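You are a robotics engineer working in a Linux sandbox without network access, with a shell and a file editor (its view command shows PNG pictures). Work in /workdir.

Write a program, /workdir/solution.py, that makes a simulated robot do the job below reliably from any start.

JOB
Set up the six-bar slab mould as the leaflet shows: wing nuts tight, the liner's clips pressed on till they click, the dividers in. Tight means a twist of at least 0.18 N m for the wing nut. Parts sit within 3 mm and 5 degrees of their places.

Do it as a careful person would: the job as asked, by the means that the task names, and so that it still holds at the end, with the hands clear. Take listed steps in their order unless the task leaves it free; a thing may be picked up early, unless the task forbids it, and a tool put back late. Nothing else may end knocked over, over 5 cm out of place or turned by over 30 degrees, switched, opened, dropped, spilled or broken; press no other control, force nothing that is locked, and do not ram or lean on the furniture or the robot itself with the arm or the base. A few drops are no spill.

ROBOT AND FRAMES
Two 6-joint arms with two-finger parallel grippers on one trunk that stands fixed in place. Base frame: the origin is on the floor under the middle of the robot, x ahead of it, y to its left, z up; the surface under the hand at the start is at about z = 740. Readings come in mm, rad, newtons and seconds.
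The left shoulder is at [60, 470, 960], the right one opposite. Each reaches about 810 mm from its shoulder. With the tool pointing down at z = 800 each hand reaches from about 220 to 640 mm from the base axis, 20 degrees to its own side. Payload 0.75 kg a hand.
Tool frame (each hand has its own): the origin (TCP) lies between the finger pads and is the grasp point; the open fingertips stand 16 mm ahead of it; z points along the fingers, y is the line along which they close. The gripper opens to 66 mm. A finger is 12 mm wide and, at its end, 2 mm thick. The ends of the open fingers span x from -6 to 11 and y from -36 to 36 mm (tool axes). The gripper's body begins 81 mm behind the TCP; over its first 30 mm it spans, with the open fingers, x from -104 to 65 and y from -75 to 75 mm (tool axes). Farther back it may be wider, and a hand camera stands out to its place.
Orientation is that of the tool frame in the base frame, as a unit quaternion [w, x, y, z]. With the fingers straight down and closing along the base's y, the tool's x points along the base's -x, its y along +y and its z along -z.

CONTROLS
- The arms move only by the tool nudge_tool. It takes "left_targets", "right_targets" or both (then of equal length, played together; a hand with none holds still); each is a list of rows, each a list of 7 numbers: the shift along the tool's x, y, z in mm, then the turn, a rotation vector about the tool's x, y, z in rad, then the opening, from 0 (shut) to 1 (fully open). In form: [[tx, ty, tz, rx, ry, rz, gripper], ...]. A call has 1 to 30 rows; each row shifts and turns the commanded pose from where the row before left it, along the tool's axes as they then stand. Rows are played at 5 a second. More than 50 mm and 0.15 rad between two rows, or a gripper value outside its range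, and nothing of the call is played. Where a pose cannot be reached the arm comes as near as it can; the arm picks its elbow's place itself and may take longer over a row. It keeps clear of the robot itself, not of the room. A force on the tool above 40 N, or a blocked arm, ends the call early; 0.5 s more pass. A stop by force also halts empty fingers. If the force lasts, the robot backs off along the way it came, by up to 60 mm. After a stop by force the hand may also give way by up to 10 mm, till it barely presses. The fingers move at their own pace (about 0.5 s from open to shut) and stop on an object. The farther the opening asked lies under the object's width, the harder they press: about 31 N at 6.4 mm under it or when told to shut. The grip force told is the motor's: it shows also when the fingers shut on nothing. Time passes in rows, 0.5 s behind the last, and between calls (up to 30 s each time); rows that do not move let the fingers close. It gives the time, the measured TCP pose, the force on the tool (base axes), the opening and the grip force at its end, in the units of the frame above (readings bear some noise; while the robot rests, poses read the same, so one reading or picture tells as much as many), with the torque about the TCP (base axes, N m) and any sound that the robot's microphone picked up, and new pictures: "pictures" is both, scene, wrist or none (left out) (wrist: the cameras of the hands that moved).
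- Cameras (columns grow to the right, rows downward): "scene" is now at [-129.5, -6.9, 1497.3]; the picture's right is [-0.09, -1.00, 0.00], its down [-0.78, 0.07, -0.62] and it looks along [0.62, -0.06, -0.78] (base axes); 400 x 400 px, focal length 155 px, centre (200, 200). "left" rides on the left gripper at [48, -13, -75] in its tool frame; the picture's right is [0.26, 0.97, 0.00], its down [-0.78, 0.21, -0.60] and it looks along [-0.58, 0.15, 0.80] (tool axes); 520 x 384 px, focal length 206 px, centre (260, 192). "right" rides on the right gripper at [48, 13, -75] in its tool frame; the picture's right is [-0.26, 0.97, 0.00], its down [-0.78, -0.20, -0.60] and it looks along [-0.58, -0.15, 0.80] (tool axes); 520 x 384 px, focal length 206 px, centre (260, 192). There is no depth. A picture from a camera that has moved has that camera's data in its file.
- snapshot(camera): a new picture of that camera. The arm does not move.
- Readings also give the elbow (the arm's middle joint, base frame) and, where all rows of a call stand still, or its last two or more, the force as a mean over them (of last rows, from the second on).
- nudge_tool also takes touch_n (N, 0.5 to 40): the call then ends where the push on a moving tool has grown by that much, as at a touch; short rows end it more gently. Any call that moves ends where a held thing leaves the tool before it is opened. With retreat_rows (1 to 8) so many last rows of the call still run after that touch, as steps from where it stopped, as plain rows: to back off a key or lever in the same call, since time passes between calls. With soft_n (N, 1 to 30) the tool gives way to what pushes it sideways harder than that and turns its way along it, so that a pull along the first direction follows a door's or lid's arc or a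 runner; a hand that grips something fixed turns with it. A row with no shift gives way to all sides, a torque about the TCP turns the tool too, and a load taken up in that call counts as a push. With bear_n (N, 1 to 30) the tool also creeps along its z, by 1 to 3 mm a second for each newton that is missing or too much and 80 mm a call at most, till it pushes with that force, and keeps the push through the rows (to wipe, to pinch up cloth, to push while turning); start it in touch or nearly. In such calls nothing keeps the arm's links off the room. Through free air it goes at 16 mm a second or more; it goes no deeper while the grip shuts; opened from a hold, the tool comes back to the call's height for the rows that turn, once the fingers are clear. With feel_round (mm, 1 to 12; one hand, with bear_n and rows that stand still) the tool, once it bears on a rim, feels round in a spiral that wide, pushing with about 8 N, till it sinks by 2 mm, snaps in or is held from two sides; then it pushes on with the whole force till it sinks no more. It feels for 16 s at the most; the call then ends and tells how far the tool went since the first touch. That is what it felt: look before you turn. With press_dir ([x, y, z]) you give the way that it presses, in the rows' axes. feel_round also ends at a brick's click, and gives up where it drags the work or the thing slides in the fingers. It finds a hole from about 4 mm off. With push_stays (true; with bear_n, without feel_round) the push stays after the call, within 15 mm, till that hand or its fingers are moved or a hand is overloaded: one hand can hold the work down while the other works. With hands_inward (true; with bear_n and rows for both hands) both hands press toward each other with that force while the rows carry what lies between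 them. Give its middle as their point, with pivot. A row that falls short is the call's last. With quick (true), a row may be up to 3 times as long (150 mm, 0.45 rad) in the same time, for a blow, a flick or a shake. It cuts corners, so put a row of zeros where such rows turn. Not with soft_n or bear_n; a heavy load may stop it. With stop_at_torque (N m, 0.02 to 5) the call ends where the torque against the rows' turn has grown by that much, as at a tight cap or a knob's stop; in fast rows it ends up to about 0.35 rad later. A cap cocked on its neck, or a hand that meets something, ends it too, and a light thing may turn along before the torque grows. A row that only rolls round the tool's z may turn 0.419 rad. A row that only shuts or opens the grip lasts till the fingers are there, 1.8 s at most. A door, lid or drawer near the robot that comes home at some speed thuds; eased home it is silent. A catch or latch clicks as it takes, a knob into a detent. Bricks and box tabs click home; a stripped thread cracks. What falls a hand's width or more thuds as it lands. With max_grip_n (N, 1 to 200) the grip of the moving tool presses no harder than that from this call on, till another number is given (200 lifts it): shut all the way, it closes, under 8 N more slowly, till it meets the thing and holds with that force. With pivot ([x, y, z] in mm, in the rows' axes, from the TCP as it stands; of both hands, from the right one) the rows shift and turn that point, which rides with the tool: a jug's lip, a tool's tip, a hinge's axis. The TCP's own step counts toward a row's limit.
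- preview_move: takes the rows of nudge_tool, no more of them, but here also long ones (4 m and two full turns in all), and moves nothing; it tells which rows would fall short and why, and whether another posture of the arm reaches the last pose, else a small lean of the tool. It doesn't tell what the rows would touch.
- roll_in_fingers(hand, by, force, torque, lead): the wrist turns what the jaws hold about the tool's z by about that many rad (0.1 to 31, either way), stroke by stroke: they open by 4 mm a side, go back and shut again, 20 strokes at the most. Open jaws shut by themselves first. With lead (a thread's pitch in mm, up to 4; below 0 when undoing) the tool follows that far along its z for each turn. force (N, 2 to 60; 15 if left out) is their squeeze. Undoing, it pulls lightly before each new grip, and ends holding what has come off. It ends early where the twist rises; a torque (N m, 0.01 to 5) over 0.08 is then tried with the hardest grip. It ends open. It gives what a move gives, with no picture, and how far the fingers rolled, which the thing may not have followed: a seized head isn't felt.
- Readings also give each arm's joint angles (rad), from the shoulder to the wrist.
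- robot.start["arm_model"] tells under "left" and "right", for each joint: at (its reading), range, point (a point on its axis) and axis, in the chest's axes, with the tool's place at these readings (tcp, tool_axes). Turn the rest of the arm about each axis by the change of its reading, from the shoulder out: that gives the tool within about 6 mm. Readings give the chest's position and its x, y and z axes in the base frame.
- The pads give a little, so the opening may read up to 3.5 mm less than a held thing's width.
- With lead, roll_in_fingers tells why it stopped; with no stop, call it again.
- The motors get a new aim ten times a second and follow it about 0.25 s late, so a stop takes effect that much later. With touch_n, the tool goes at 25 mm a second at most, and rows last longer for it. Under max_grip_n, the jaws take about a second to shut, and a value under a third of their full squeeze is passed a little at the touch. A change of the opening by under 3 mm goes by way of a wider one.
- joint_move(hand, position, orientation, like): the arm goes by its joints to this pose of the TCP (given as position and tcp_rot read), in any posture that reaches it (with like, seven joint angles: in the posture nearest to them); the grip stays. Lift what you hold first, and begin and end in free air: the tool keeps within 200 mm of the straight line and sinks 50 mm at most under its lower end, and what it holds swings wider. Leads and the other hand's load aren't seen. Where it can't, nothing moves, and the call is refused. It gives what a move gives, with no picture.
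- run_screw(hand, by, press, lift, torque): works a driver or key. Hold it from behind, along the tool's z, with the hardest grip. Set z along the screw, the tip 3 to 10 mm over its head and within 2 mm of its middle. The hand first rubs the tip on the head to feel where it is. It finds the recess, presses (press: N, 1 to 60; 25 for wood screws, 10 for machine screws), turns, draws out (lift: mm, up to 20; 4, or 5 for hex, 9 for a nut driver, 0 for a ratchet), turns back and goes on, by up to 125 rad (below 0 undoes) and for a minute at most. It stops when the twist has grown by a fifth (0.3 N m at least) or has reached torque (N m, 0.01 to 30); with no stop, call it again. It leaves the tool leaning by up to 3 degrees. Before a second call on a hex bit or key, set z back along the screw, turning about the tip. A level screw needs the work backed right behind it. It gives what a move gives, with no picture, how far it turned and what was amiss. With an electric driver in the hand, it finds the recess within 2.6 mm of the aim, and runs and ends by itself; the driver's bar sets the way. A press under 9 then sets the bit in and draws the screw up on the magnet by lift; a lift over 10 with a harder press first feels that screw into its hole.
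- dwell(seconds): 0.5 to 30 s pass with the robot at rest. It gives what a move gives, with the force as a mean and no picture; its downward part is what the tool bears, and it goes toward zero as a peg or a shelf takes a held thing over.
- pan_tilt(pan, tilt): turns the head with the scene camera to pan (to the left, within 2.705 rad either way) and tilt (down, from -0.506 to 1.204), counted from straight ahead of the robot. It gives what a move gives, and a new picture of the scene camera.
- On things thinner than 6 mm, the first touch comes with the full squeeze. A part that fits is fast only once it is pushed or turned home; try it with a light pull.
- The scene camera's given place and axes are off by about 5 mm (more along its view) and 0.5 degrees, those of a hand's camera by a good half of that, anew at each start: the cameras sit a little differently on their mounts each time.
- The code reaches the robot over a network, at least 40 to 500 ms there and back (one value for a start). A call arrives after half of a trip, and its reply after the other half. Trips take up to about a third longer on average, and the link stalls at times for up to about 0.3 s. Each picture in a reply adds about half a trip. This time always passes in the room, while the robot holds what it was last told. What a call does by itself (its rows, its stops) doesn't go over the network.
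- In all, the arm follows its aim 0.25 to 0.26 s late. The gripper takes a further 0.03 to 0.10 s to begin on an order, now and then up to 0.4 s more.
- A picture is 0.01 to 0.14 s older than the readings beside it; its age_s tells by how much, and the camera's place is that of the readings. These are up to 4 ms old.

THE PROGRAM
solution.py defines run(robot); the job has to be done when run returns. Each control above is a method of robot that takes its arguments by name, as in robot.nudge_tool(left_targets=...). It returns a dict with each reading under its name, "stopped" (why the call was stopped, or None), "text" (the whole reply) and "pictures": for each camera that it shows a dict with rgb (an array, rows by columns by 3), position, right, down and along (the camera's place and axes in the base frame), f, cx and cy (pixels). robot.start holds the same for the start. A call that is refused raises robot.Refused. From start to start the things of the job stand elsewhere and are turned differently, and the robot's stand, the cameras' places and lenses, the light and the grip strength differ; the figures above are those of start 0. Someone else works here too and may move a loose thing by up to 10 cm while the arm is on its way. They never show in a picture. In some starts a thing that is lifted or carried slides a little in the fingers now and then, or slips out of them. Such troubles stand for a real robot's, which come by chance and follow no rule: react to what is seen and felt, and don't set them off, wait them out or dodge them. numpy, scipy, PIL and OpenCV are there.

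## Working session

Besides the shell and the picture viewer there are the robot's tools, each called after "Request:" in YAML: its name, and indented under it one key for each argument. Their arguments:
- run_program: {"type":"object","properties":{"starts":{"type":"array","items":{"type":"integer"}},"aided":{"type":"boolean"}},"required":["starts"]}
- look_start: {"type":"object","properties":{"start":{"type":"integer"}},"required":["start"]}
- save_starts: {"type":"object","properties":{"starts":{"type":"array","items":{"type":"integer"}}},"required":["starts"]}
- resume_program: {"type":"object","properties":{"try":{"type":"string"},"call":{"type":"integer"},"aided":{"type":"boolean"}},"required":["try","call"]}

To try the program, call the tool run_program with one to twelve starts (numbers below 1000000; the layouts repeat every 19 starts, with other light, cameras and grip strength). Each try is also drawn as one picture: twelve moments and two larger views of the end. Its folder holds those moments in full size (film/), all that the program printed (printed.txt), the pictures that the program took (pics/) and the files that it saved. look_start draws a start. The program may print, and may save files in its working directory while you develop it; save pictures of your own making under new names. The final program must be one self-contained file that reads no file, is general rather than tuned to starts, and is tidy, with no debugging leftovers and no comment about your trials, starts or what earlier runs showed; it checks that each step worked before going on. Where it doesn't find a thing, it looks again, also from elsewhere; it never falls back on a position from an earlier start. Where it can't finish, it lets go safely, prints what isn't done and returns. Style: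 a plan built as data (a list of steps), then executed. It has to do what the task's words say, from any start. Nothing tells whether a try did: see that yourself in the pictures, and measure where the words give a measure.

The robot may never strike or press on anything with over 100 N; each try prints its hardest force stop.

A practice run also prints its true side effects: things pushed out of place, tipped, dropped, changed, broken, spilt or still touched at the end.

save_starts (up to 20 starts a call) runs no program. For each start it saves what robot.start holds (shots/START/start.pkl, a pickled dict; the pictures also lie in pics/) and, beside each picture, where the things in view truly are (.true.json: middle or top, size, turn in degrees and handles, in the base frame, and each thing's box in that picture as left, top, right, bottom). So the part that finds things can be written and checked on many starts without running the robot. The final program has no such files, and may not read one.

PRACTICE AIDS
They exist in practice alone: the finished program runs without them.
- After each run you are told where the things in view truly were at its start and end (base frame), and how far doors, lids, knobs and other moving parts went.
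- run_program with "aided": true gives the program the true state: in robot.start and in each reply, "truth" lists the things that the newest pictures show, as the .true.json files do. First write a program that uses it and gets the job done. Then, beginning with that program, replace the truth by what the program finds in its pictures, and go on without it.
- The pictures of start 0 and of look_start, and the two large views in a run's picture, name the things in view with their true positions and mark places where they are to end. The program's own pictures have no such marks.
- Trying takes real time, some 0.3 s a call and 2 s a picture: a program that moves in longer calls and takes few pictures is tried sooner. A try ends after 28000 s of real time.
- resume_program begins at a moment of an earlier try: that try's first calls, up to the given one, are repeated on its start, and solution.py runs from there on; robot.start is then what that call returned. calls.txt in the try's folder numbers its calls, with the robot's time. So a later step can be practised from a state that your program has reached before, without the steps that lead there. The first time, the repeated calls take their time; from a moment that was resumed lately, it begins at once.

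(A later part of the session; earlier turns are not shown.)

```bash
cd /workdir; cat src/e_world.py src/b_shapes.py
```

```text
# ---------------------------------------------------------------- what is known about the scene

ARM_STATES, MAX_PARTS = 24, 18
WOBBLE = spread(0.4, 0.14)  # the part of an arm's error that changes with its posture


class Part:
    """A thing on the table or in a hand; `place` is its pose on the board or in the holder's tool,
    `goal` its pose on the base, and `slack` the covariance of a jump that it may make at any time."""

    def __init__(self, kind, place, slot):
        self.kind, self.place, self.slot = kind, place, slot
        self.holder, self.goal, self.slack = None, None, None
        self.inspected, self.seated, self.jammed, self.misses, self.sightings = False, False, False, 0, 0

    @property
    def pose(self):
        return self.holder.tool() @ self.place if self.holder else self.place

    @property
    def middle(self):
        return apply(self.pose, self.kind.shape.centre)


class World:
    """The Kalman filter. For each arm it has six states each for the joints' offsets, the shoulder's pose,
    the camera's mount and the wobble; for each part it has six."""

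    def __init__(self, reply, board):
        self.arms = [Arm('left', 1, reply, board), Arm('right', -1, reply, board)]
        self.board, self.parts = Part(BOARD, np.eye(4), None), []
        self.surveyed, self.missing = False, []
        self.covariance = np.eye(2 * ARM_STATES + 6 * MAX_PARTS)
        self.common = np.zeros((len(self.covariance), 6))  # how a motion of the board shows in the states
        for i, arm in enumerate(self.arms):
            arm.slot = i * ARM_STATES
            for k, block_ in enumerate((np.diag((np.array([1, 1, 1, 1.3, 1.3, 4]) * DEGREE) ** 2), spread(2.5, 0.3),
                                        spread((2, 2, 4), 0.35), WOBBLE)):
                self.forget(arm.slot + 6 * k, block_)
            self.common[arm.slot + 6:arm.slot + 12] = adjoint(inverse(arm.base))
        self.covariance += self.common @ spread((14, 10, 2), (0.1, 0.1, 0.9)) @ self.common.T

    def forget(self, slot, covariance):
        states = slice(slot, slot + 6)
        self.covariance[states] = self.covariance[:, states] = 0
        self.covariance[states, states] = covariance

    def add(self, kind, pose, covariance):
        taken = {part.slot for part in self.parts}
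        slot = next(slot for slot in range(2 * ARM_STATES, len(self.covariance), 6) if slot not in taken)
        self.parts.append(Part(kind, pose, slot))
        self.forget(slot, covariance)
        return self.parts[-1]

    def put(self, part, pose, covariance, holder=None):
        """Sets a part's pose anew, on the table or in a hand."""
        if part.holder:
            part.holder.held = None
        part.holder, part.place = holder, inverse(holder.tool()) @ pose if holder else pose
        part.misses, part.slack = 0, None
        if holder:
            holder.held, holder.hold = part, holder.opening
        self.forget(part.slot, covariance)

    def lose(self, part):
        """Forgets a part; it has to be looked for near where it was last."""
        self.put(part, part.pose, np.eye(6))
        self.parts.remove(part)
        self.missing.append(part)
        part.seated = False

    def loosen(self, part, covariance):
        self.covariance[part.slot:part.slot + 6, part.slot:part.slot + 6] += covariance

    def jolt(self):
        """Allows for the loose board, and the mould between its battens, having been pushed a little."""
        mould = np.zeros(self.common.shape)
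        for part in self.parts:
            mould[part.slot:part.slot + 6] = part.seated * adjoint(inverse(part.pose))
        for motion, size in ((self.common, 1.0), (mould, 0.5)):
            self.covariance += motion @ spread((size, size, 0), (0, 0, size / 10)) @ motion.T

    def other(self, arm):
        return self.arms[arm is self.arms[0]]

    def things(self, without=()):
        return [(part.kind.shape, part.pose) for part in [self.board] + self.parts if part not in without]

    def read(self, reply):
        for arm in self.arms:
            before = arm.joints
            arm.read(reply)
            kept = np.exp(-norm((arm.joints - before) * LEVER) / 150)
            states = slice(arm.slot + 18, arm.slot + 24)
            arm.wobble = arm.wobble * kept
            self.covariance[states] *= kept
            self.covariance[:, states] *= kept
            self.covariance[states, states] += (1 - kept ** 2) * WOBBLE

    def tool_motion(self, arm):
        """How the states move the tool, in the board's axes."""
        result = np.zeros((6, len(self.covariance)))
        origins, axes = arm.axes([arm.base @ link for link in arm.links(arm.joints + arm.offsets)])
        result[:, arm.slot:arm.slot + 6] = np.c_[np.cross(origins, axes), axes].T
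        result[:, arm.slot + 6:arm.slot + 12] = adjoint(arm.base)
        result[:, arm.slot + 18:arm.slot + 24] = adjoint(arm.tool())
        return result

    def part_motion(self, part):
        result = self.tool_motion(part.holder) if part.holder else np.zeros((6, len(self.covariance)))
        if part.slot:
            result[:, part.slot:part.slot + 6] = adjoint(part.pose)
        return result

    def seen_motion(self, part, arm):
        """How the states move a part against an arm's camera, in the part's axes."""
        camera = self.tool_motion(arm)
        camera[:, arm.slot + 12:arm.slot + 18] = adjoint(arm.camera())
        return adjoint(inverse(part.pose)) @ (self.part_motion(part) - camera)

    def doubt(self, part):
        """How far, in mm, the rim of a part may lie from where it is believed to be."""
        if not part.slot:
            return 0.0
        variances = np.diag(self.covariance)[part.slot:part.slot + 6]
        return np.sqrt(variances[:3].sum() + variances[3:].sum() * part.kind.shape.radius ** 2 / 2)

    def correct(self, link, information, pull):
        """Kalman update by a measurement of `link @ states`, given in information form."""
        cross = self.covariance @ link.T
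        gain = cross @ inverse(np.eye(len(link)) + information @ link @ cross)
        change = gain @ pull
        self.covariance -= gain @ information @ cross.T
        self.covariance = (self.covariance + self.covariance.T) / 2
        for arm in self.arms:
            offsets, base, mount, wobble = change[arm.slot:arm.slot + ARM_STATES].reshape(4, 6)
            arm.offsets, arm.wobble = arm.offsets + offsets, arm.wobble + wobble
            arm.base, arm.mount = arm.base @ from_vector(base), arm.mount @ from_vector(mount)
        for part in self.parts:
            part.place = part.place @ from_vector(change[part.slot:part.slot + 6])

    def view(self, arm, picture):
        view = View(picture, arm.camera())
        other = self.other(arm)
        view.hide([apply(arm.tool(), solid.points) for solid in arm.shape().solids[:6]]
                  + [apply(other.tool(), solid.points) for solid in other.shape().solids]
                  + [other.cloud(other.joints)[-len(FOREARM_SKIN)::3]])
        if len(arm.tints) < 5:
            arm.tints.append(view.green_tint(self.things()))
        view.tones -= np.median(arm.tints, 0)
        return view

    def measure(self, arm, view, part, others, tries=1):
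        """Fits one part to a view and learns from it."""
        shape, pose = part.kind.shape, part.pose
        link = self.seen_motion(part, arm)
        floor = spread(0.15, 0.15 / shape.radius / DEGREE)
        prior = link @ self.covariance @ link.T + floor
        fit = best_fit([view], shape, pose, prior, others, tries)
        for growth, enough, needed in ((1, 0.8, 0.62), (9, 0.55, 0.74)):
            if part.slack is not None and fit and fit.count >= 12 and fit.share < enough:
                wide = best_fit([view], shape, pose, prior + growth * part.slack, others, 6)
                if wide is None or wide.share < max(needed, fit.share + 0.1):
                    continue
                jump = to_vector(inverse(pose) @ wide.pose)
                if wide.share * wide.count - fit.share * fit.count > 10 + 3 * jump @ inverse(prior + part.slack) @ jump:
                    note('jump', arm.name, part.kind.name, fit.share * 100, fit.count, wide.share * 100, wide.count, to_vector(inverse(pose) @ wide.pose))
                    self.loosen(part, growth * part.slack)
                    fit, prior = wide, prior + growth * part.slack
        if fit is None or fit.count < 12:
            return None
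        if fit.share < 0.5:
            part.misses += fit.count > 25
            return fit
        part.misses, part.sightings, arm.sightings = 0, part.sightings + 1, arm.sightings + 1
        damping = inverse(np.eye(6) + fit.information @ floor)
        pull = (fit.information + inverse(prior)) @ to_vector(inverse(pose) @ fit.pose)
        self.correct(link, damping @ fit.information, damping @ pull)
        view.camera = arm.camera()
        return fit

    def absorb(self, arm, picture):
        """Learns from a hand's picture, from the best known part to the least known one."""
        view = self.view(arm, picture)
        if not arm.sightings:
            self.measure(arm, view, Part(EMPTY_NEST, np.eye(4), None), [], tries=6)
        for part in sorted([self.board] + self.parts, key=self.doubt):
            self.measure(arm, view, part, self.things([part]))
        return view


def leaflet_height(x, y):
    """The room that the leaflet takes up, which leans behind the board."""
    return np.clip((x - 180) * 2.2 - 3 * np.maximum(np.abs(y - 10) - 235, 0), TABLE, 270)


def heights(things, xs, ys):
    """The height of the highest of these things over each point of a square grid."""
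    result = np.full((len(xs), len(ys)), TABLE, np.float32)
    solids = [apply(pose, solid.points) for shape, pose in things for solid in shape.solids]
    for points in sorted(solids, key=lambda points: points[:, 2].max()):
        cells = np.rint((points[:, 1::-1] - (ys[0], xs[0])) / (xs[1] - xs[0]) * 8).astype(np.int32)
        cv2.fillConvexPoly(result, cv2.convexHull(cells), float(points[:, 2].max()), shift=3)
    return result


class Terrain:
    """Height map of all that stands on the table, the leaflet and the robot's deck, grown by three margins."""
    CELL, CORNER, CELLS = 2.0, np.array([-500.0, -760.0]), (560, 760)
    MARGINS = ((1, 0.0), (2, 3.0), (5, 10.0))  # cells sideways, mm upward

    def __init__(self, world, without=()):
        x, y = (self.CORNER[i] + self.CELL * np.arange(self.CELLS[i]) for i in (0, 1))
        tops = heights(world.things([arm.held for arm in world.arms] + list(without)), x, y)
        deck = np.where(x[:, None] < world.arms[0].base[0, 3] + 130, 95, TABLE if world.surveyed else 100)
        tops = np.maximum(tops, np.maximum(leaflet_height(x[:, None], y), deck).astype(np.float32))
        self.maps = np.array([cv2.dilate(tops, cv2.getStructuringElement(cv2.MORPH_ELLIPSE, (2 * cells + 1,) * 2)) + up
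                              for cells, up in self.MARGINS])

    def clearance(self, points, margin):
        """Height of the lowest point over the terrain; `margin` may differ from point to point."""
        cells = np.clip(np.rint((points[..., :2] - self.CORNER) / self.CELL), 0, np.array(self.CELLS) - 1).astype(int)
        return (points[..., 2] - self.maps[margin, cells[..., 0], cells[..., 1]]).min(-1)

    def hand_clearance(self, arm, tools, opening, margin):
        """The same for a hand at work: its fingers may come closer than its body, and their tips closer still."""
        points = arm.shape(opening).skin(5)
        return self.clearance(apply(tools, points), np.minimum((points[:, 2] < -15) * 1 + (points[:, 2] < -55), margin))


# ---------------------------------------------------------------- models of the things

# Tones of each material (see `tones`) on a face that looks up and on an upright one, and how much its hue varies.
COLOURS = {
    'room': ((4.3, 0.1, -0.2), (4.3, 0.1, -0.2), 0.6), 'table': ((4.9, 0, 0), (4.0, 0, -0.1), 0.12),
    'green': ((4.95, -0.23, -0.23), (3.9, 0.1, -0.5), 0.15), 'base': ((5.5, 0.08, -0.4), (3.9, 0.7, -1.2), 0.3),
    'wood': ((5.15, 0.5, -0.7), (4.35, 0.7, -1.2), 0.33), 'batten': ((5.3, 0.4, -0.65), (4.0, 0.45, -0.85), 0.3),
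    'white': ((5.5, 0.05, -0.07), (5.05, 0.07, -0.16), 0.15), 'blue': ((5.2, -0.85, 0.6), (4.2, -0.5, 0.5), 0.35),
    'steel': ((5.1, 0.05, -0.1), (4.5, 0.1, -0.2), 0.5), 'hole': ((3.7, 0.7, -1.0), (3.7, 0.7, -1.0), 0.8),
    'black': ((4.4, 0.05, -0.05), (3.7, 0.0, -0.2), 0.38)}
MATERIALS = list(COLOURS)
MAX_FACES = 14


class Solid:
    """A convex piece of one material."""

    def __init__(self, points, material):
        self.points, self.material = np.array(points, float), MATERIALS.index(material)
        self.hull = ConvexHull(self.points)
        _, first = np.unique(np.round(self.hull.equations, 4), axis=0, return_index=True)
        planes = self.hull.equations[first]
        self.planes = np.resize(planes, (MAX_FACES, 4))
        on_plane = (np.abs(self.points @ planes[:, :3].T + planes[:, 3]) < 1e-3).astype(int)
        self.edges = self.points[np.argwhere(np.triu(on_plane @ on_plane.T >= 2, 1))]
        self.corners = np.array(list(product(*zip(self.points.min(0), self.points.max(0)))))

    def skin(self, step):
        """Points all over the surface, about `step` apart."""
        found = []
        for a, b, c in self.points[self.hull.simplices]:
            count = int(2 * max(norm(b - a), norm(c - a), norm(c - b)) / step) + 1
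            i, j = np.triu_indices(count + 1)
            found.append(a + np.outer(i, b - a) / count + np.outer(count - j, c - a) / count)
        found = np.vstack(found)
        _, first = np.unique(np.floor(found / step), axis=0, return_index=True)
        return np.vstack([self.points, found[first]])


def block(xs, ys, zs, material):
    return Solid(list(product(xs, ys, zs)), material)


def taper(low, high, material):
    """The solid between two rectangles, each given as (xs, ys, z)."""
    return Solid([(x, y, z) for xs, ys, z in (low, high) for x in xs for y in ys], material)


def rod(x, y, radius, zs, material):
    angles = np.arange(12) * np.pi / 6
    return Solid([(x + radius * np.cos(a), y + radius * np.sin(a), z) for a in angles for z in zs], material)


class Shape:
    """Solids that move as one, with points along their edges."""

    def __init__(self, solids, step=1.0):
        self.solids = solids
        self.planes = np.array([solid.planes for solid in solids])
        self.corners = np.array([solid.corners for solid in solids])
        self.materials = np.array([solid.material for solid in solids])
        self.points = np.vstack([solid.points for solid in solids])
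        self.low, self.high = self.points.min(0), self.points.max(0)
        self.centre, self.radius = (self.low + self.high) / 2, norm(self.high - self.low) / 2
        dots, steps = [], []
        for start, end in np.vstack([solid.edges for solid in solids]):
            count = int(round(norm(end - start) / step))
            dots += [start + np.outer(np.arange(count) + 0.5, end - start) / max(count, 1)]
            steps += [np.tile((end - start) / max(count, 1), (count, 1))]
        self.dots, self.steps = np.vstack(dots), np.vstack(steps)

    @lru_cache(maxsize=None)
    def skin(self, step):
        return np.vstack([solid.skin(step) for solid in self.solids])


def depth_outside(shape, points):
    """Roughly how far each point lies outside a shape; negative inside."""
    return (points @ np.swapaxes(shape.planes[..., :3], 1, 2) + shape.planes[:, None, :, 3]).max(2).min(0)


BOTH = (1, -1)
TABLE = -9.4
BASE_X, BASE_TOP, WALL_TOP, STUD_TOP = 40.0, 14.0, 76.0, 84.0
STUD_X, STUD_Y, GROOVE_Y, LINER_FLOOR = 74.0, 128.0, 101.5, 4.0


def board_shape():
    """The table, the board, the battens round the base and the rack of the dividers."""
    solids = [block((-150, 150), (-425, 425), (TABLE, -0.6), 'green'),
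              block((-204, 612), (-600, 600), (TABLE - 30, TABLE), 'table')]
    for s in BOTH:
        solids += [block((BASE_X + s * 96, BASE_X + s * 106), (-87, 87), (0, 7), 'batten'),
                   block((BASE_X - 57.5, BASE_X + 57.5), (s * 146, s * 156), (0, 7), 'batten')]
        solids += [block(xs, (-308 + s * 40, -292 + s * 40), (0, 20), 'batten')
                   for xs in ((-140, -127), (-123, -82), (-78, -37), (-33, -20))]
    return Shape(solids, 2.0)


def base_shape(x0=0.0):
    studs = [rod(x0 + x * STUD_X, y * STUD_Y, 2.8, (BASE_TOP, STUD_TOP), 'steel') for x, y in product(BOTH, BOTH)]
    return Shape([block((x0 - 95, x0 + 95), (-145, 145), (2, BASE_TOP), 'base')] + studs)


def long_wall_shape():
    """Its grooves are on the +y side."""
    solids = [block((-145, 145), (-9, 3), (0, 62), 'wood'),
              block((7 - GROOVE_Y, GROOVE_Y - 7), (3, 9), (0, 62), 'wood')]
    for s in BOTH:
        solids += [block((s * (GROOVE_Y + 7), s * 145), (3, 9), (0, 62), 'wood'),
                   rod(s * STUD_Y, 0, 3.6, (-0.05, 62.05), 'hole')]
    return Shape(solids)


def liner_shape():
    solids = [block((-94, 94), (-64, 64), (0, LINER_FLOOR), 'white')]
    for s in BOTH:
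        solids += [block((-94, 94), (s * 60, s * 64), (0, 62), 'white'),
                   block((s * 90, s * 94), (-64, 64), (0, 62), 'white')]
        solids += [block((s * 85, s * 90), (k * 2.1, k * 4.1), (LINER_FLOOR, 44), 'white') for k in BOTH]
    return Shape(solids)


def divider_shape(half_length, slots, back):
    """A plate whose slots, at the given places along it, leave only the heights `back`."""
    ends = [-half_length] + [x + s * 2.6 for x in slots for s in (-1, 1)] + [half_length]
    solids = [block(ends[i:i + 2], (-1.5, 1.5), (0, 56), 'blue') for i in range(0, len(ends), 2)]
    return Shape(solids + [block((-half_length, half_length), (-1.5, 1.5), back, 'blue')])


def clip_shape():
    solids = [block((-15.1, 15.1), (-13.4, 13.4), (17.2, 28.4), 'black')]
    for s in BOTH:
        hip, knee, toe = (((-half, half), (s * (outer - 1.4), s * outer), z)
                          for half, outer, z in ((15.1, 13.4, 17.2), (16, 14.2, 6), (16, 15.6, 0)))
        solids += [taper(knee, hip, 'black'), taper(toe, knee, 'black')]
    return Shape(solids)


def nut_shape():
    outline = ((6, 2), (12, 4.2), (17.5, 12.5), (14.6, 17.5), (11.6, 18), (9.1, 17.8), (6, 9))
    wings = [Solid([(s * x, y, z) for x, z in outline for y in (-1.3, 1.3)], 'steel') for s in BOTH]
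    return Shape([rod(0, 0, 6.3, (0, 9), 'steel'), rod(0, 0, 3.1, (8, 9.05), 'hole')] + wings)


@lru_cache(maxsize=None)
def hand_shape(opening, side):
    """Fingers, gripper body, camera and wrist in the tool's axes; the camera is turned to one side."""
    solids = []
    for s in BOTH:
        tip, knuckle, root, foot = (
            (xs, (s * (opening / 2 + inner), s * (opening / 2 + outer)), z) for xs, inner, outer, z in (
                ((-5, 6), 0, 2.5, 16), ((-17, 19.5), 3, 23, -38), ((-24, 28), 5, 26, -58), ((-24, 24), 0, 26, -81)))
        solids += [taper(tip, knuckle, 'black'), taper(knuckle, root, 'black'), taper(root, foot, 'black')]
    camera = apply(turn(2, -0.26 * side), list(product((28, 63), (-20, 20), (-111, -72))))
    solids += [block((-30, 30), (-75, 75), (-111, -81), 'black'), Solid(camera, 'black'),
               block((-104, -30), (-24, 24), (-122, -81), 'black'), block((-36, 36), (-36, 36), (-235, -111), 'black')]
    return Shape(solids, 50.0)


HALF_TURN = turn(2, np.pi)


@dataclass(frozen=True, eq=False)
class Kind:
    name: str
    shape: Shape
    mass: float = 0.0
    twins: tuple = (np.eye(4), HALF_TURN)  # the poses in which it looks the same
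    lying: tuple = ()  # the turns (axis, degrees) at which it can lie other than upright

    @property
    def small(self):
        return self.shape.radius < 40

    def resting(self, rotation):
        """The pose in which it is turned so and rests on the origin."""
        points = apply(rotation, self.shape.points)
        return shift(*-(points.min(0) + points.max(0))[:2] / 2, -points[:, 2].min()) @ rotation

    def rests(self):
        """The poses in which it stands or lies on the origin."""
        return [self.resting(turn(axis, angle * DEGREE)) for axis, angle in ((0, 0),) + self.lying]


def upended(height):
    return shift(z=height) @ turn(1, np.pi)


BOARD = Kind('board', board_shape())
BASE = Kind('base', base_shape())
EMPTY_NEST = Kind('board with the base', Shape(BOARD.shape.solids + base_shape(BASE_X).solids))
LONG_WALL = Kind('long wall', long_wall_shape(), 0.19, (np.eye(4), upended(62)), ((0, 90), (0, -90)))
END_WALL = Kind('end wall', Shape([block((-70.5, 70.5), (-6, 6), (0, 62), 'wood')]), 0.06,
                (np.eye(4), HALF_TURN, upended(62), upended(62) @ HALF_TURN), ((0, 90),))
NUT = Kind('wing nut', nut_shape(), 0.01, lying=((0, 104), (1, 35)))
LINER = Kind('liner', liner_shape(), 0.2)
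CLIP = Kind('clip', clip_shape(), 0.01, lying=((0, 90), (1, 90), (0, 180)))
LONG_DIVIDER = Kind('long divider', divider_shape(89, (-30, 30), (0, 27)), 0.03, lying=((0, 90),))
SHORT_DIVIDER = Kind('short divider', divider_shape(59, (0,), (29, 56)), 0.02, lying=((0, 90),))
```

```bash
cd /workdir; cat src/g_find.py; cat dev/harness.py dev/full.py dev/state.py; cat build.py lg.sh
```

```text
# ---------------------------------------------------------------- finding things

BACKDROPS = [MATERIALS.index(name) for name in ('table', 'green', 'base', 'wood', 'batten', 'white', 'blue')]
LOOK_ALIKE = {'wood': ('wood', 'base', 'batten', 'hole'), 'blue': ('blue',), 'white': ('white',),
              'steel': ('steel', 'black', 'hole', 'room'), 'black': ('steel', 'black', 'hole', 'room')}


def map_of(view, image, xs, ys, z):
    """An image laid on the plane at height z; NaN where that is out of view, or behind the robot or a known thing."""
    local = apply(inverse(view.camera), np.stack(np.broadcast_arrays(xs[:, None], ys, z), -1))
    pixels = view.pixels(local)
    covered = (lookup(view.hidden, pixels, 1.0) > 0.01) | (lookup(view.depth, pixels) < local[..., 2] - 6)
    return np.where(covered, np.nan, lookup(image, pixels))


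def find_board(picture):
    """The rough pose of the green board, with the pale base on it, from the scene camera."""
    view = View(picture, read_camera(picture))
    view.hidden[view.rgb.max(2) < 45] = 1
    green = np.clip(-view.tones[..., 1] - view.tones[..., 2], -0.3, 1.0)
    pale = np.clip(view.tones[..., 0] - 4.9, 0, 0.4) / 0.4 * (view.tones[..., 2] < -0.15)
    xs, ys = np.arange(100.0, 900, 4), np.arange(-760.0, 760, 4)
    green, pale = (map_of(view, image.astype(np.float32), xs, ys, 749 + z) for image, z in ((green, 0), (pale, BASE_TOP)))
    x, y = np.meshgrid(np.arange(-200.0, 201, 4), np.arange(-480.0, 481, 4), indexing='ij')
    best = (-np.inf,)
    for yaw in np.arange(-8, 9) * DEGREE:
        u, v = x * np.cos(yaw) + y * np.sin(yaw), y * np.cos(yaw) - x * np.sin(yaw)
        score = 0
        for image, inside in ((green, np.minimum(150 - np.abs(u), 425 - np.abs(v))),
                              (pale, np.minimum(95 - np.abs(u - BASE_X), 145 - np.abs(v)))):
            rim = (np.clip(inside / 4, -1, 1) * (np.abs(inside) < 35)).astype(np.float32)
            level = np.nanmean(np.nanpercentile(image, (30, 97)))
            score = score + cv2.matchTemplate(np.nan_to_num(image - level).astype(np.float32), rim, cv2.TM_CCORR)
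        i, j = np.unravel_index(score.argmax(), score.shape)
        best = max(best, (score[i, j], xs[i] + 200, ys[j] + 480, yaw))
    return shift(best[1], best[2], 749) @ turn(2, best[3])


def ramp(values, low, high):
    return np.clip((values - low) / (high - low), 0, 1)


def grown(mask, pixels):
    return cv2.dilate(mask.astype(np.uint8), np.ones((2 * pixels + 1,) * 2)) > 0


def ground(x, y):
    """The height of the board or the table at a place."""
    return np.where((np.abs(x) < 150) & (np.abs(y) < 425), 0.0, TABLE)


def strangeness(view, material, faces_up):
    """How much each pixel differs from the bare surface that should be there."""
    result, small = np.full(material.shape, np.inf, np.float32), view.tones[::4, ::4]
    for index, up in product(BACKDROPS, (True, False)):
        region, hue = (material == index) & (faces_up == up), (TOP_TONES if up else SIDE_TONES)[index, 1:]
        bare = (region & (view.hidden == 0))[::4, ::4] & (norm(small[..., 1:] - hue) < 1.5 * HUE_SPREAD[index])
        if bare.sum() > 20:
            usual = middle = np.median(small[bare], 0)
            for width in (0.35, 0.2, 0.12):
                weight = bare * np.exp(-(norm(small - usual) / width) ** 2)
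                total, weight = (cv2.GaussianBlur(image, (0, 0), 5) for image in (small * weight[..., None], weight))
                usual = (total + 0.02 * middle) / (weight[..., None] + 0.02)
            distance = norm((view.tones - cv2.resize(usual, tuple(view.size))) * np.float32([1, 1.5, 1.5]))
            result = np.where(grown(region, 4), np.minimum(result, distance), result)
    return result


def evidence(view, kind, things):
    """For each pixel, from 0 to 1, whether it shows the material of a kind; NaN where a known thing looks alike."""
    depth, behind, faces_up = view.backdrop(things)
    view.depth = depth.astype(np.float32)
    warmth, material = view.tones[..., 1] - view.tones[..., 2], MATERIALS[kind.shape.materials[0]]
    if material == 'wood':
        shown = ramp(warmth, 0.45, 0.85) * (0.3 + 0.7 * ramp(view.tones[..., 0] - np.median(view.tones[..., 0]), -0.35, 0))
    elif material == 'blue':
        shown = ramp(-warmth, 0.3, 0.7)
    elif material == 'white':
        rims = cv2.morphologyEx(view.tones[..., 0], cv2.MORPH_TOPHAT, np.ones((11, 11)))
        shown = ramp(rims, 0.04, 0.25) * ramp(-warmth, -0.6, -0.35)
    else:
        shown = ramp(strangeness(view, behind, faces_up), 0.08, 0.3) * ramp(-np.abs(warmth - 0.1), -0.9, -0.6)
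    alike = grown(np.isin(behind, [MATERIALS.index(name) for name in LOOK_ALIKE[material]]), 3)
    return np.where(alike, np.nan, cv2.dilate(shown.astype(np.float32), np.ones((2, 2)))).astype(np.float32)


def stencil(kind, pose, cell):
    """Weights that add up what lies within the outline of a part's upper half, less what lies round it."""
    size = int((kind.shape.radius + 10) / cell)
    inside, top = np.zeros((2 * size + 1,) * 2, np.uint8), apply(pose, kind.shape.points)[:, 2].max()
    for points in (apply(pose, solid.points) for solid in kind.shape.solids):
        if points[:, 2].max() > 0.45 * top:
            cv2.fillConvexPoly(inside, cv2.convexHull(np.int32((points[:, 1::-1] / cell + size) * 8)), 1, shift=3)
    gap = ndimage.distance_transform_edt(inside == 0) * cell
    around = (gap > 1.5 * cell) & (gap < 10 + cell)
    return (inside / inside.sum() - around / around.sum()).astype(np.float32)


def agreement(views, clues, xs, ys, z):
    """A map of how far all views agree that there is something at height z."""
    layers = np.array([map_of(view, clue, xs, ys, z) for view, clue in zip(views, clues)])
    total = np.nansum(np.log(0.15 + layers), 0) + 0.7 * np.log(0.3)
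    return (np.exp(total / (np.isfinite(layers).sum(0) + 0.7)) - 0.15).astype(np.float32)


def without_lines(image, length):
    """Takes out lines along the board's axes that are so many cells long: edges and shadows."""
    return image - np.maximum(*(ndimage.grey_opening(image, size) for size in ((1, length), (length, 1))))


def guesses(views, clues, kind, things, xs, ys):
    """Poses in an area at which the views agree on the material and outline of a kind, the likeliest first."""
    cell, shares, turns = (1.5, (0.3, 0.85), 12) if kind.small else (2.5, (1.0,), 60)
    xs, ys = (np.arange(low, high, cell, dtype=np.float32) for low, high in (xs, ys))
    floor = heights(things, xs, ys) if kind.small else ground(xs[:, None], ys)
    best, which, poses = np.zeros(floor.shape, np.float32), np.zeros(floor.shape, int), []
    for rest in kind.rests()[:1 if kind.small else 2]:
        height = apply(rest, kind.shape.points)[:, 2].max()
        maps = [np.mean([agreement(views, clues, xs, ys, level + share * height) for share in shares], 0)
                for level in ([floor] if kind.small else [0, TABLE])]
        maps = [without_lines(maps[0], 55)] if kind.small else maps
        for pose in turn(2, np.arange(turns) * np.pi / turns) @ rest:
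            matches = [cv2.filter2D(image, -1, stencil(kind, pose, cell), borderType=cv2.BORDER_CONSTANT) for image in maps]
            match = np.where(floor == 0, matches[0], matches[-1])
            which[match > best], best = len(poses), np.maximum(best, match)
            poses.append(pose)
    best[leaflet_height(xs[:, None], ys) > 30] = 0
    if kind.small:
        best[grown(floor > 5, 6)] *= 0.5  # known things cast shadows
    while best.max() > 0.1:
        i, j = np.unravel_index(best.argmax(), best.shape)
        pose = shift(xs[i], ys[j], floor[i, j]) @ poses[which[i, j]]
        yield pose
        outline = cv2.convexHull(apply(pose, kind.shape.points)[:, 1::-1].astype(np.float32))
        taken = cv2.fillConvexPoly(np.zeros(best.shape, np.uint8), np.int32((outline - (ys[0], xs[0])) / cell), 1)
        best[grown(taken, 5)] = 0


def tumbled(views, clues, kind, xs, ys):
    """Poses of any slant that a large part may have in an area: drawn at random, and bred where the views agree."""
    cell, shape = 4.0, kind.shape
    xs, ys, zs = (np.arange(low, high, cell, dtype=np.float32) for low, high in (xs, ys, (TABLE, 150)))
    space = np.stack([agreement(views, clues, xs, ys, z) for z in zs], -1)
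    space[leaflet_height(xs[:, None], ys) > 30] = 0
    corner, points = np.array([xs[0], ys[0], zs[0]]), shape.skin(shape.radius / 5) - shape.centre
    blobs = ndimage.gaussian_filter(space, 3)
    for _ in range(3):
        peak = corner + cell * np.array(np.unravel_index(blobs.argmax(), blobs.shape))
        poses, brood = frame(None, peak)[None], 12000
        for size in (None, 10, 7, 5, 3, 2):
            steps = np.tile(np.eye(4), (len(poses), brood, 1, 1))
            turns = RANDOM.standard_normal((steps.size // 16, 3)) * (size / np.array([30, 80, 80]) if size else 3)
            steps[..., :3, :3] = Rotation.from_rotvec(turns).as_matrix().reshape(-1, brood, 3, 3)
            steps[..., :3, 3] = RANDOM.standard_normal((len(poses), brood, 3)) * (size or shape.radius / 4)
            poses = np.concatenate([poses, (poses[:, None] @ steps).reshape(-1, 4, 4)])
            merit = ndimage.map_coordinates(space, ((apply(poses, points) - corner) / cell).T, order=1).mean(0)
            poses, brood = poses[np.argsort(-merit)[:50]], 40
        yield poses[0] @ frame(None, -shape.centre)
        blobs[np.ix_(np.abs(xs - peak[0]) < 30, np.abs(ys - peak[1]) < 30)] *= 0.7


def best_views(views, points, things, count):
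    """The views that show most of some points, from near by and from different sides."""
    worth, directions = [], []
    for view in views:
        local = apply(inverse(view.camera), points)
        depth = cast(view.camera, things, local[:, :2] / np.maximum(local[:, 2:], 1))[0]
        shown = (lookup(view.hidden, view.pixels(local)[None], 1.0)[0] == 0) & (depth > local[:, 2] - 3) & (local[:, 2] > 20)
        worth.append(shown.mean() ** 2 / norm(local).mean())
        directions.append(unit(view.camera[:3, 3] - points.mean(0)))
    worth, chosen = np.array(worth), []
    while worth.max() > 0 and len(chosen) < count:
        chosen.append(worth.argmax())
        worth *= 1 - 0.5 * np.exp(-(norm(np.array(directions) - directions[chosen[-1]]) / 0.3) ** 2)
        worth[chosen] = 0
    return [views[i] for i in chosen]


def about_middle(kind, pose, covariance):
    """A covariance that is given about a part's middle in the board's axes, in the part's own axes."""
    carry = adjoint(frame(pose[:3, :3].T, kind.shape.centre))
    return carry @ covariance @ carry.T


def overlaps(kind, pose, things):
    """Whether a part at this pose would be inside something else."""
    points = apply(pose, kind.shape.centre + 0.7 * (kind.shape.skin(kind.shape.radius / 5) - kind.shape.centre))
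    for shape, other in things:
        local = apply(inverse(other), points)
        inside = norm(local - shape.centre) < 0.8 * shape.radius if shape.radius < 40 else depth_outside(shape, local) < -1.5
        if inside.mean() > 0.15:
            return True
    return False


def identify(views, kind, guess, things, enough):
    """The best fit of a kind near a guess. It is tried in more and more poses until a share of its edges is `enough`."""
    views = best_views(views, apply(guess, kind.shape.skin(kind.shape.radius / 3)), things, 5)
    middle, fits = apply(guess, kind.shape.centre), []

    def attempt(pose, covariance, tries=1):
        fit = best_fit(views, kind.shape, pose, about_middle(kind, pose, covariance), things, tries)
        if fit and fit.count > 25 and not overlaps(kind, fit.pose, things):
            fits.append(fit)
            fits.sort(key=lambda fit: -fit.merit - 0.03 * fit.pose[2, 2])

    if kind.small:
        place = shift(*middle[:2], apply(guess, kind.shape.points)[:, 2].min()) @ turn(2, heading(guess))
        rounds = [[place @ turn(2, yaw * DEGREE) @ rest for yaw in range(0, 360 if number else 180, 45)]
                  for number, rest in enumerate(kind.rests())]
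    else:
        flips = [turn(axis, np.pi) for axis in range(3)] if kind.lying else []
        rounds = [[guess] + [guess @ frame(None, kind.shape.centre) @ flip @ frame(None, -kind.shape.centre) for flip in flips]]
    for poses in rounds:
        for pose in poses:
            attempt(pose, spread((5, 5, 3), (9, 9, 14)) if kind.small else spread((4, 4, 2), 2))
        if fits and fits[0].share >= enough:
            return fits[0]
    for fit in fits[:3]:
        attempt(fit.pose, spread(3, 14) if kind.small else spread(6, 4), 4)
    return fits[0] if fits else None


def find(views, kind, things, area, count, hints=()):
    """Fits of up to so many parts of a kind that are not among the known things; `hints` are poses to try first."""
    clues, fits = [evidence(view, kind, things) for view in views], []
    likely = islice(guesses(views, clues, kind, things, *area), count + 2 + 8 * kind.small)
    for guess in chain(hints, likely, () if kind.small else tumbled(views, clues, kind, *area)):
        fit = identify(views, kind, guess, things + [(kind.shape, fit.pose) for fit in fits], 0.62)
        fits += [fit] if fit and fit.merit > (0.55 if kind is NUT else 0.5) else []
        if sum(fit.merit > (0.62 if kind is NUT else 0.54) for fit in fits) >= count:
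            break
    return sorted(fits, key=lambda fit: -fit.merit)[:count]


STOCK = {LONG_WALL: 2, END_WALL: 2, LINER: 1, LONG_DIVIDER: 1, SHORT_DIVIDER: 2, CLIP: 4, NUT: 4}  # the large ones first
WORK_AREA = np.array([(-200, 330), (-600, 600)])
SURVEY_SPOTS = np.array([(30, 20), (0, 80), (-120, 40), (-120, 200), (-120, 340), (-100, 460), (0, 330), (80, 460),
                         (130, 330), (90, 190)])  # of the left hand; those of the right one are mirrored


class Finder(Mover):
    """Looks for parts."""

    def discover(self, views, kind, area, hints=()):
        """Notes the parts of a kind that the views show in an area and that are not known yet."""
        wanted = STOCK[kind] - sum(part.kind is kind for part in self.world.parts)
        fits = find(views, kind, self.world.things(), area, wanted, hints) if wanted else []
        for fit in fits:
            note('found', kind.name, fit.share * 100, apply(fit.pose, kind.shape.centre), np.degrees(np.arccos(fit.pose[2, 2])))
            self.world.add(kind, fit.pose, about_middle(kind, fit.pose, spread(1.5, 3 if kind.small else 1)))
        return fits

    def explore(self):
        """Looks over the whole table with both hands; a second time it does so from other places."""
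        views = []
        for arm in self.world.arms:
            self.park(self.world.other(arm))
            spots = SURVEY_SPOTS + RANDOM.uniform(-50, 50, SURVEY_SPOTS.shape) * self.world.surveyed
            views += self.survey(arm, spots * (1, arm.side))
        if min(arm.sightings for arm in self.world.arms) < 3:
            raise Trouble('the hand cameras do not find the board')
        for kind in STOCK:
            self.discover(views, kind, WORK_AREA)
        self.world.surveyed = True

    def circle(self, target, distances, slant, count):
        """Pictures of a point from different sides, by the free hand that gets there best."""
        def ease(arm):
            return np.sort(np.r_[self.viewpoints(arm, target, distances)[1], np.full(100, 20)])[:100].mean()
        arm, terrain = min((arm for arm in self.world.arms if not arm.held), key=ease), Terrain(self.world)
        views = []
        for _ in range(count):
            joints, cost, directions = self.viewpoints(arm, target, distances)
            cost += (np.arccos(directions[:, 2]) / DEGREE - slant) ** 2 / 300
            cost += 5 * (terrain.clearance(target + directions[:, None] * np.arange(30, 140, 6)[:, None], 1) < 0)
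            for view in views:
                cost += 5 * np.exp(-(norm(directions - unit(view.camera[:3, 3] - target)) / (slant * DEGREE)) ** 2)
            views.append(self.travel(arm, self.first_free(arm, joints, cost), grip=FULL_OPENING, look=True))
        return views

    def seek(self, part, hints):
        """Looks for a lost part round the place where it was last."""
        target = np.r_[np.clip(part.middle[:2], *WORK_AREA.T), 20]
        area = np.clip(target[:2, None] + np.array([-1, 1]) * (150 + part.kind.shape.radius), WORK_AREA[:, :1], WORK_AREA[:, 1:])
        views = []
        for distances, slant in (((240, 300), 25), ((200, 260), 45)):
            views += self.circle(target, distances, slant, 3)
            if self.discover(views, part.kind, area, hints):
                return

    def inspect(self, part):
        """Makes sure from close by how a small part lies."""
        views = self.circle(part.middle, (140, 180), 45, 2)
        fit = identify(views, part.kind, part.pose, self.world.things([part]), 0.88)
        note('inspect', fit and (fit.share * 100, apply(fit.pose, part.kind.shape.centre).round(), (heading(fit.pose) / DEGREE).round(), np.degrees(np.arccos(fit.pose[2, 2])).round()), truth_of(ROBOT, part.kind, part.middle))
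        if fit is None or fit.share < 0.6:
            self.world.lose(part)
            raise Trouble('the %s is not where it was' % part.kind.name)
        self.world.put(part, fit.pose, about_middle(part.kind, fit.pose, spread(1.5, 3)))
        part.inspected = True
import pickle, time, os, sys, traceback
np.set_printoptions(precision=2, suppress=True, linewidth=220)
LOG = open("log.txt", "a", buffering=1)
import builtins
def say(*a): builtins.print(*a, file=LOG)
class Rec:
    """dev wrapper: counts calls, keeps replies"""
    def __init__(s, robot, calls=0, keep=False):
        s._r = robot; s.start = robot.start; s.Refused = robot.Refused; s.calls = calls; s.keep = keep; s.log = []; s.last = robot.start
        s.truth = robot.start.get('truth'); s.lastname = None; s.info = {}; s.pics = 0; s.time = robot.start.get('time', 0)
    def __getattr__(s, name):
        f = getattr(s._r, name)
        def call(**kw):
            r = f(**kw); s.calls += 1; s.lastname = name; s.time = r.get('time', s.time); s.pics += len(r.get('pictures') or {})
            if 'left_position' in r: s.last = r; s.moved = s.calls
            if r.get('truth'): s.truth = r['truth']
            if s.keep: s.log.append((name, kw, r))
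            L = [l for l in r.get('text', '').split('\n') if l.strip() and not l.startswith(('time:', 'left_', 'right_', 'chest', 'head pan', 'left joints allow', 'right joints allow', 'truth', 'picture'))]
            if L and name != 'snapshot': say('   !!', s.calls, name, ' | '.join(L)[:400])
            return r
        return call
_run = run
def print(*a):
    say('TROUBLE' if ': ' in a[0] and not a[0].startswith('Not') else 'END', *a)
    if not ': ' in a[0] or a[0].startswith('Not'): sys.stdout.write('%s t=%.0f troubles=%d\n' % (a[0][:150], ROBOT.time, TR[0]))
    else: TR[0] += 1
TR = [0]
def run(robot):
    global ROBOT
    ROBOT = robot = Rec(robot); spy()
    def wrap(f):
        def g(fitter, step):
            say('STEP', step.name, '[%d %.0fs cpu %.0f]' % (robot.calls, robot.time, time.process_time()))
            with open('state_%03d.pkl' % robot.calls, 'wb') as o: P(o).dump((fitter.world, robot.calls, step.name, {}))
            TRIED[step] += 1
            if TRIED[step] > GIVE_UP:
                say('GIVEN UP', step.name); sys.stdout.write('gave up %s\n' % step.name); fitter.stand_back(); return None
            try: return f(fitter, step)
            except ValueError: say(traceback.format_exc()); raise
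        return g
    for step in PLAN: step.action = wrap(step.action)
    PLAN[:] = [s for i, s in enumerate(PLAN) if i not in SKIP.get(startno(), SKIP.get(None, ()))]
    try: _run(robot)
    except Exception: say(traceback.format_exc()); sys.stdout.write('crashed\n')
SKIP = eval(open('/workdir/skip.txt').read())
GIVE_UP, TRIED = 5, Counter()
import io, hashlib
KINDLIST = [BOARD, BASE, EMPTY_NEST, LONG_WALL, END_WALL, NUT, LINER, CLIP, LONG_DIVIDER, SHORT_DIVIDER]
CLASSES = dict(World=World, Arm=Arm, Part=Part, Grasp=Grasp)
class P(pickle.Pickler):
    def persistent_id(s, o):
        if isinstance(o, Kind): return ('k', KINDLIST.index(o))
        if isinstance(o, type) and o in CLASSES.values(): return ('c', o.__name__)
class U(pickle.Unpickler):
    def persistent_load(s, p): return KINDLIST[p[1]] if p[0] == 'k' else CLASSES[p[1]]
import glob
def startno(): return int(os.getcwd().split('start')[-1].split('_')[0])
def checkpoint(robot, world, label, extra=None):
    os.makedirs('/workdir/states', exist_ok=True); r = robot.last
    name = '/workdir/states/%d_%.1f_%s.pkl' % (startno(), r['time'], '_'.join('%.1f' % v for v in list(r['left_position']) + list(r['right_position'])))
    with open(name, 'wb') as f: P(f).dump((world, robot.moved, extra, robot.info))
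    say('CHECKPOINT', label, 'call', robot.moved, 't %.0f' % robot.time)
def restore(robot):
    r = robot.start; here = np.r_[r['time'], r['left_position'], r['right_position']]
    F = sorted(glob.glob('/workdir/states/%d_*.pkl' % startno()), key=lambda f: norm(np.array(os.path.basename(f)[:-4].split('_')[1:], float) - here))
    say('restored', F[0], here)
    world, robot.calls, extra, robot.info = U(open(F[0], 'rb')).load(); return world, extra
BOARDS = [(482,-80),(532,-30),(482,20),(532,-30),(432,-30),(482,20),(482,20),(532,20),(482,20),(482,20),(532,20),(482,20),(432,-30),(482,20),(482,-30),(432,70),(482,-30),(482,-80),(482,20)]
KINDS = {'long wall':LONG_WALL,'end wall':END_WALL,'small liner':LINER,'long divider':LONG_DIVIDER,'short divider':SHORT_DIVIDER,'wing nut':NUT,'liner clip':CLIP,'mould base':BASE}
def layout(): return int(os.getcwd().split('start')[-1].split('_')[0]) % 19
def truth_of(robot, kind, near):
    ts = [(np.array(t['centre']) - [*BOARDS[layout()], 749], t['yaw'], t['tilt']) for t in robot.truth or [] if KINDS.get(t['name']) is kind]
    return min(ts, key=lambda t: norm(t[0] - near), default=None)
def add_truth(world):
    for t in pickle.load(open('/workdir/truth.pkl', 'rb'))[layout()]:
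        k = KINDS.get(t['name'])
        if k and k is not BASE:
            T = frame(None, t['c']) @ turn(2, t['yaw'] * DEGREE) @ frame(None, -k.shape.centre)
            if k is LONG_WALL and t['tilt'] > 80: T = frame(None, t['c']) @ turn(2, t['yaw'] * DEGREE) @ turn(0, np.pi / 2) @ shift(z=-31)
            world.add(k, T, spread((1.5, 1.5, 1), (1 + t['tilt'] % 90 * .7,) * 2 + (2,)))
ROBOT = None
def note(*a, trim=False):
    say('  [%d %.0fs]' % (ROBOT.calls, ROBOT.time), *[' '.join(str(np.round(x, 2 if np.shape(x) == (6,) else 1)).split()) if isinstance(x, (np.ndarray, float)) else x for x in a])
SHOTS = [0]
def spy(on=True):
    """saves an overlay of every absorbed view"""
    ab = World.absorb
    def absorb(s, arm, picture):
        v = ab(s, arm, picture); os.makedirs('o', exist_ok=True); SHOTS[0] += 1
        pickle.dump((ROBOT.calls, arm.name, v.camera, v.focal, np.median(arm.tints, 0), np.packbits(v.hidden > 0), [(KINDLIST.index(p.kind), p.pose, p.holder and p.holder.name, p.goal is not None) for p in [s.board] + s.parts], arm.tool(), arm.opening), open('views.pkl', 'ab'))
        cv2.imwrite('o/%03d_%s.jpg' % (ROBOT.calls, arm.name), draw(v, s.things(), 2, mask=False)); return v
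    World.absorb = absorb
    op = Mover.play
    def play(s, arm, path, *a, **k):
        q0 = arm.joints
        try: return op(s, arm, path, *a, **k)
        finally:
            t = [p for p in path if p is not None]
            if t:
                e = arm.joints - t[-1]
                pickle.dump((arm.name, ROBOT.calls, q0, np.array(t), arm.aim, arm.joints, arm.weight(t[-1]), arm.held and arm.held.kind.name, sys._getframe(2).f_code.co_name), open('plays.pkl', 'ab'))
                if VERBOSE or np.abs(e).max() > 0.04: say('      play', ROBOT.calls, arm.name, len(path), 'e', (e * 1e3).round(0), 'w %.1f' % arm.opening, *((t[-1],) if np.abs(e).max() > 0.06 else ()))
    Mover.play = play
VERBOSE = 0
import sys,glob
src=''.join(open(f).read() for f in sorted(glob.glob('/workdir/src/*.py')))
open('/workdir/prog.py','w').write(src)
if len(sys.argv)>1:
    tail='' if sys.argv[1]=='final' else '\n\n'+''.join(open('/workdir/dev/%s.py'%n).read() for n in ('harness','draw','state'))+'\n'+open('/workdir/dev/%s.py'%sys.argv[1]).read()
    open('/workdir/solution.py','w').write(src+tail)
for d in runs/$1*; do echo $d; grep -v 'found\|stroke.*False\|wring\|^      play' $d/log.txt | sed 's/np.float64//g; s/array//g; s/\(\.[0-9]\)[0-9]\{5,\}/\1/g' | grep -v "${2:-zzzz}" | cut -c1-${3:-150}; done
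```

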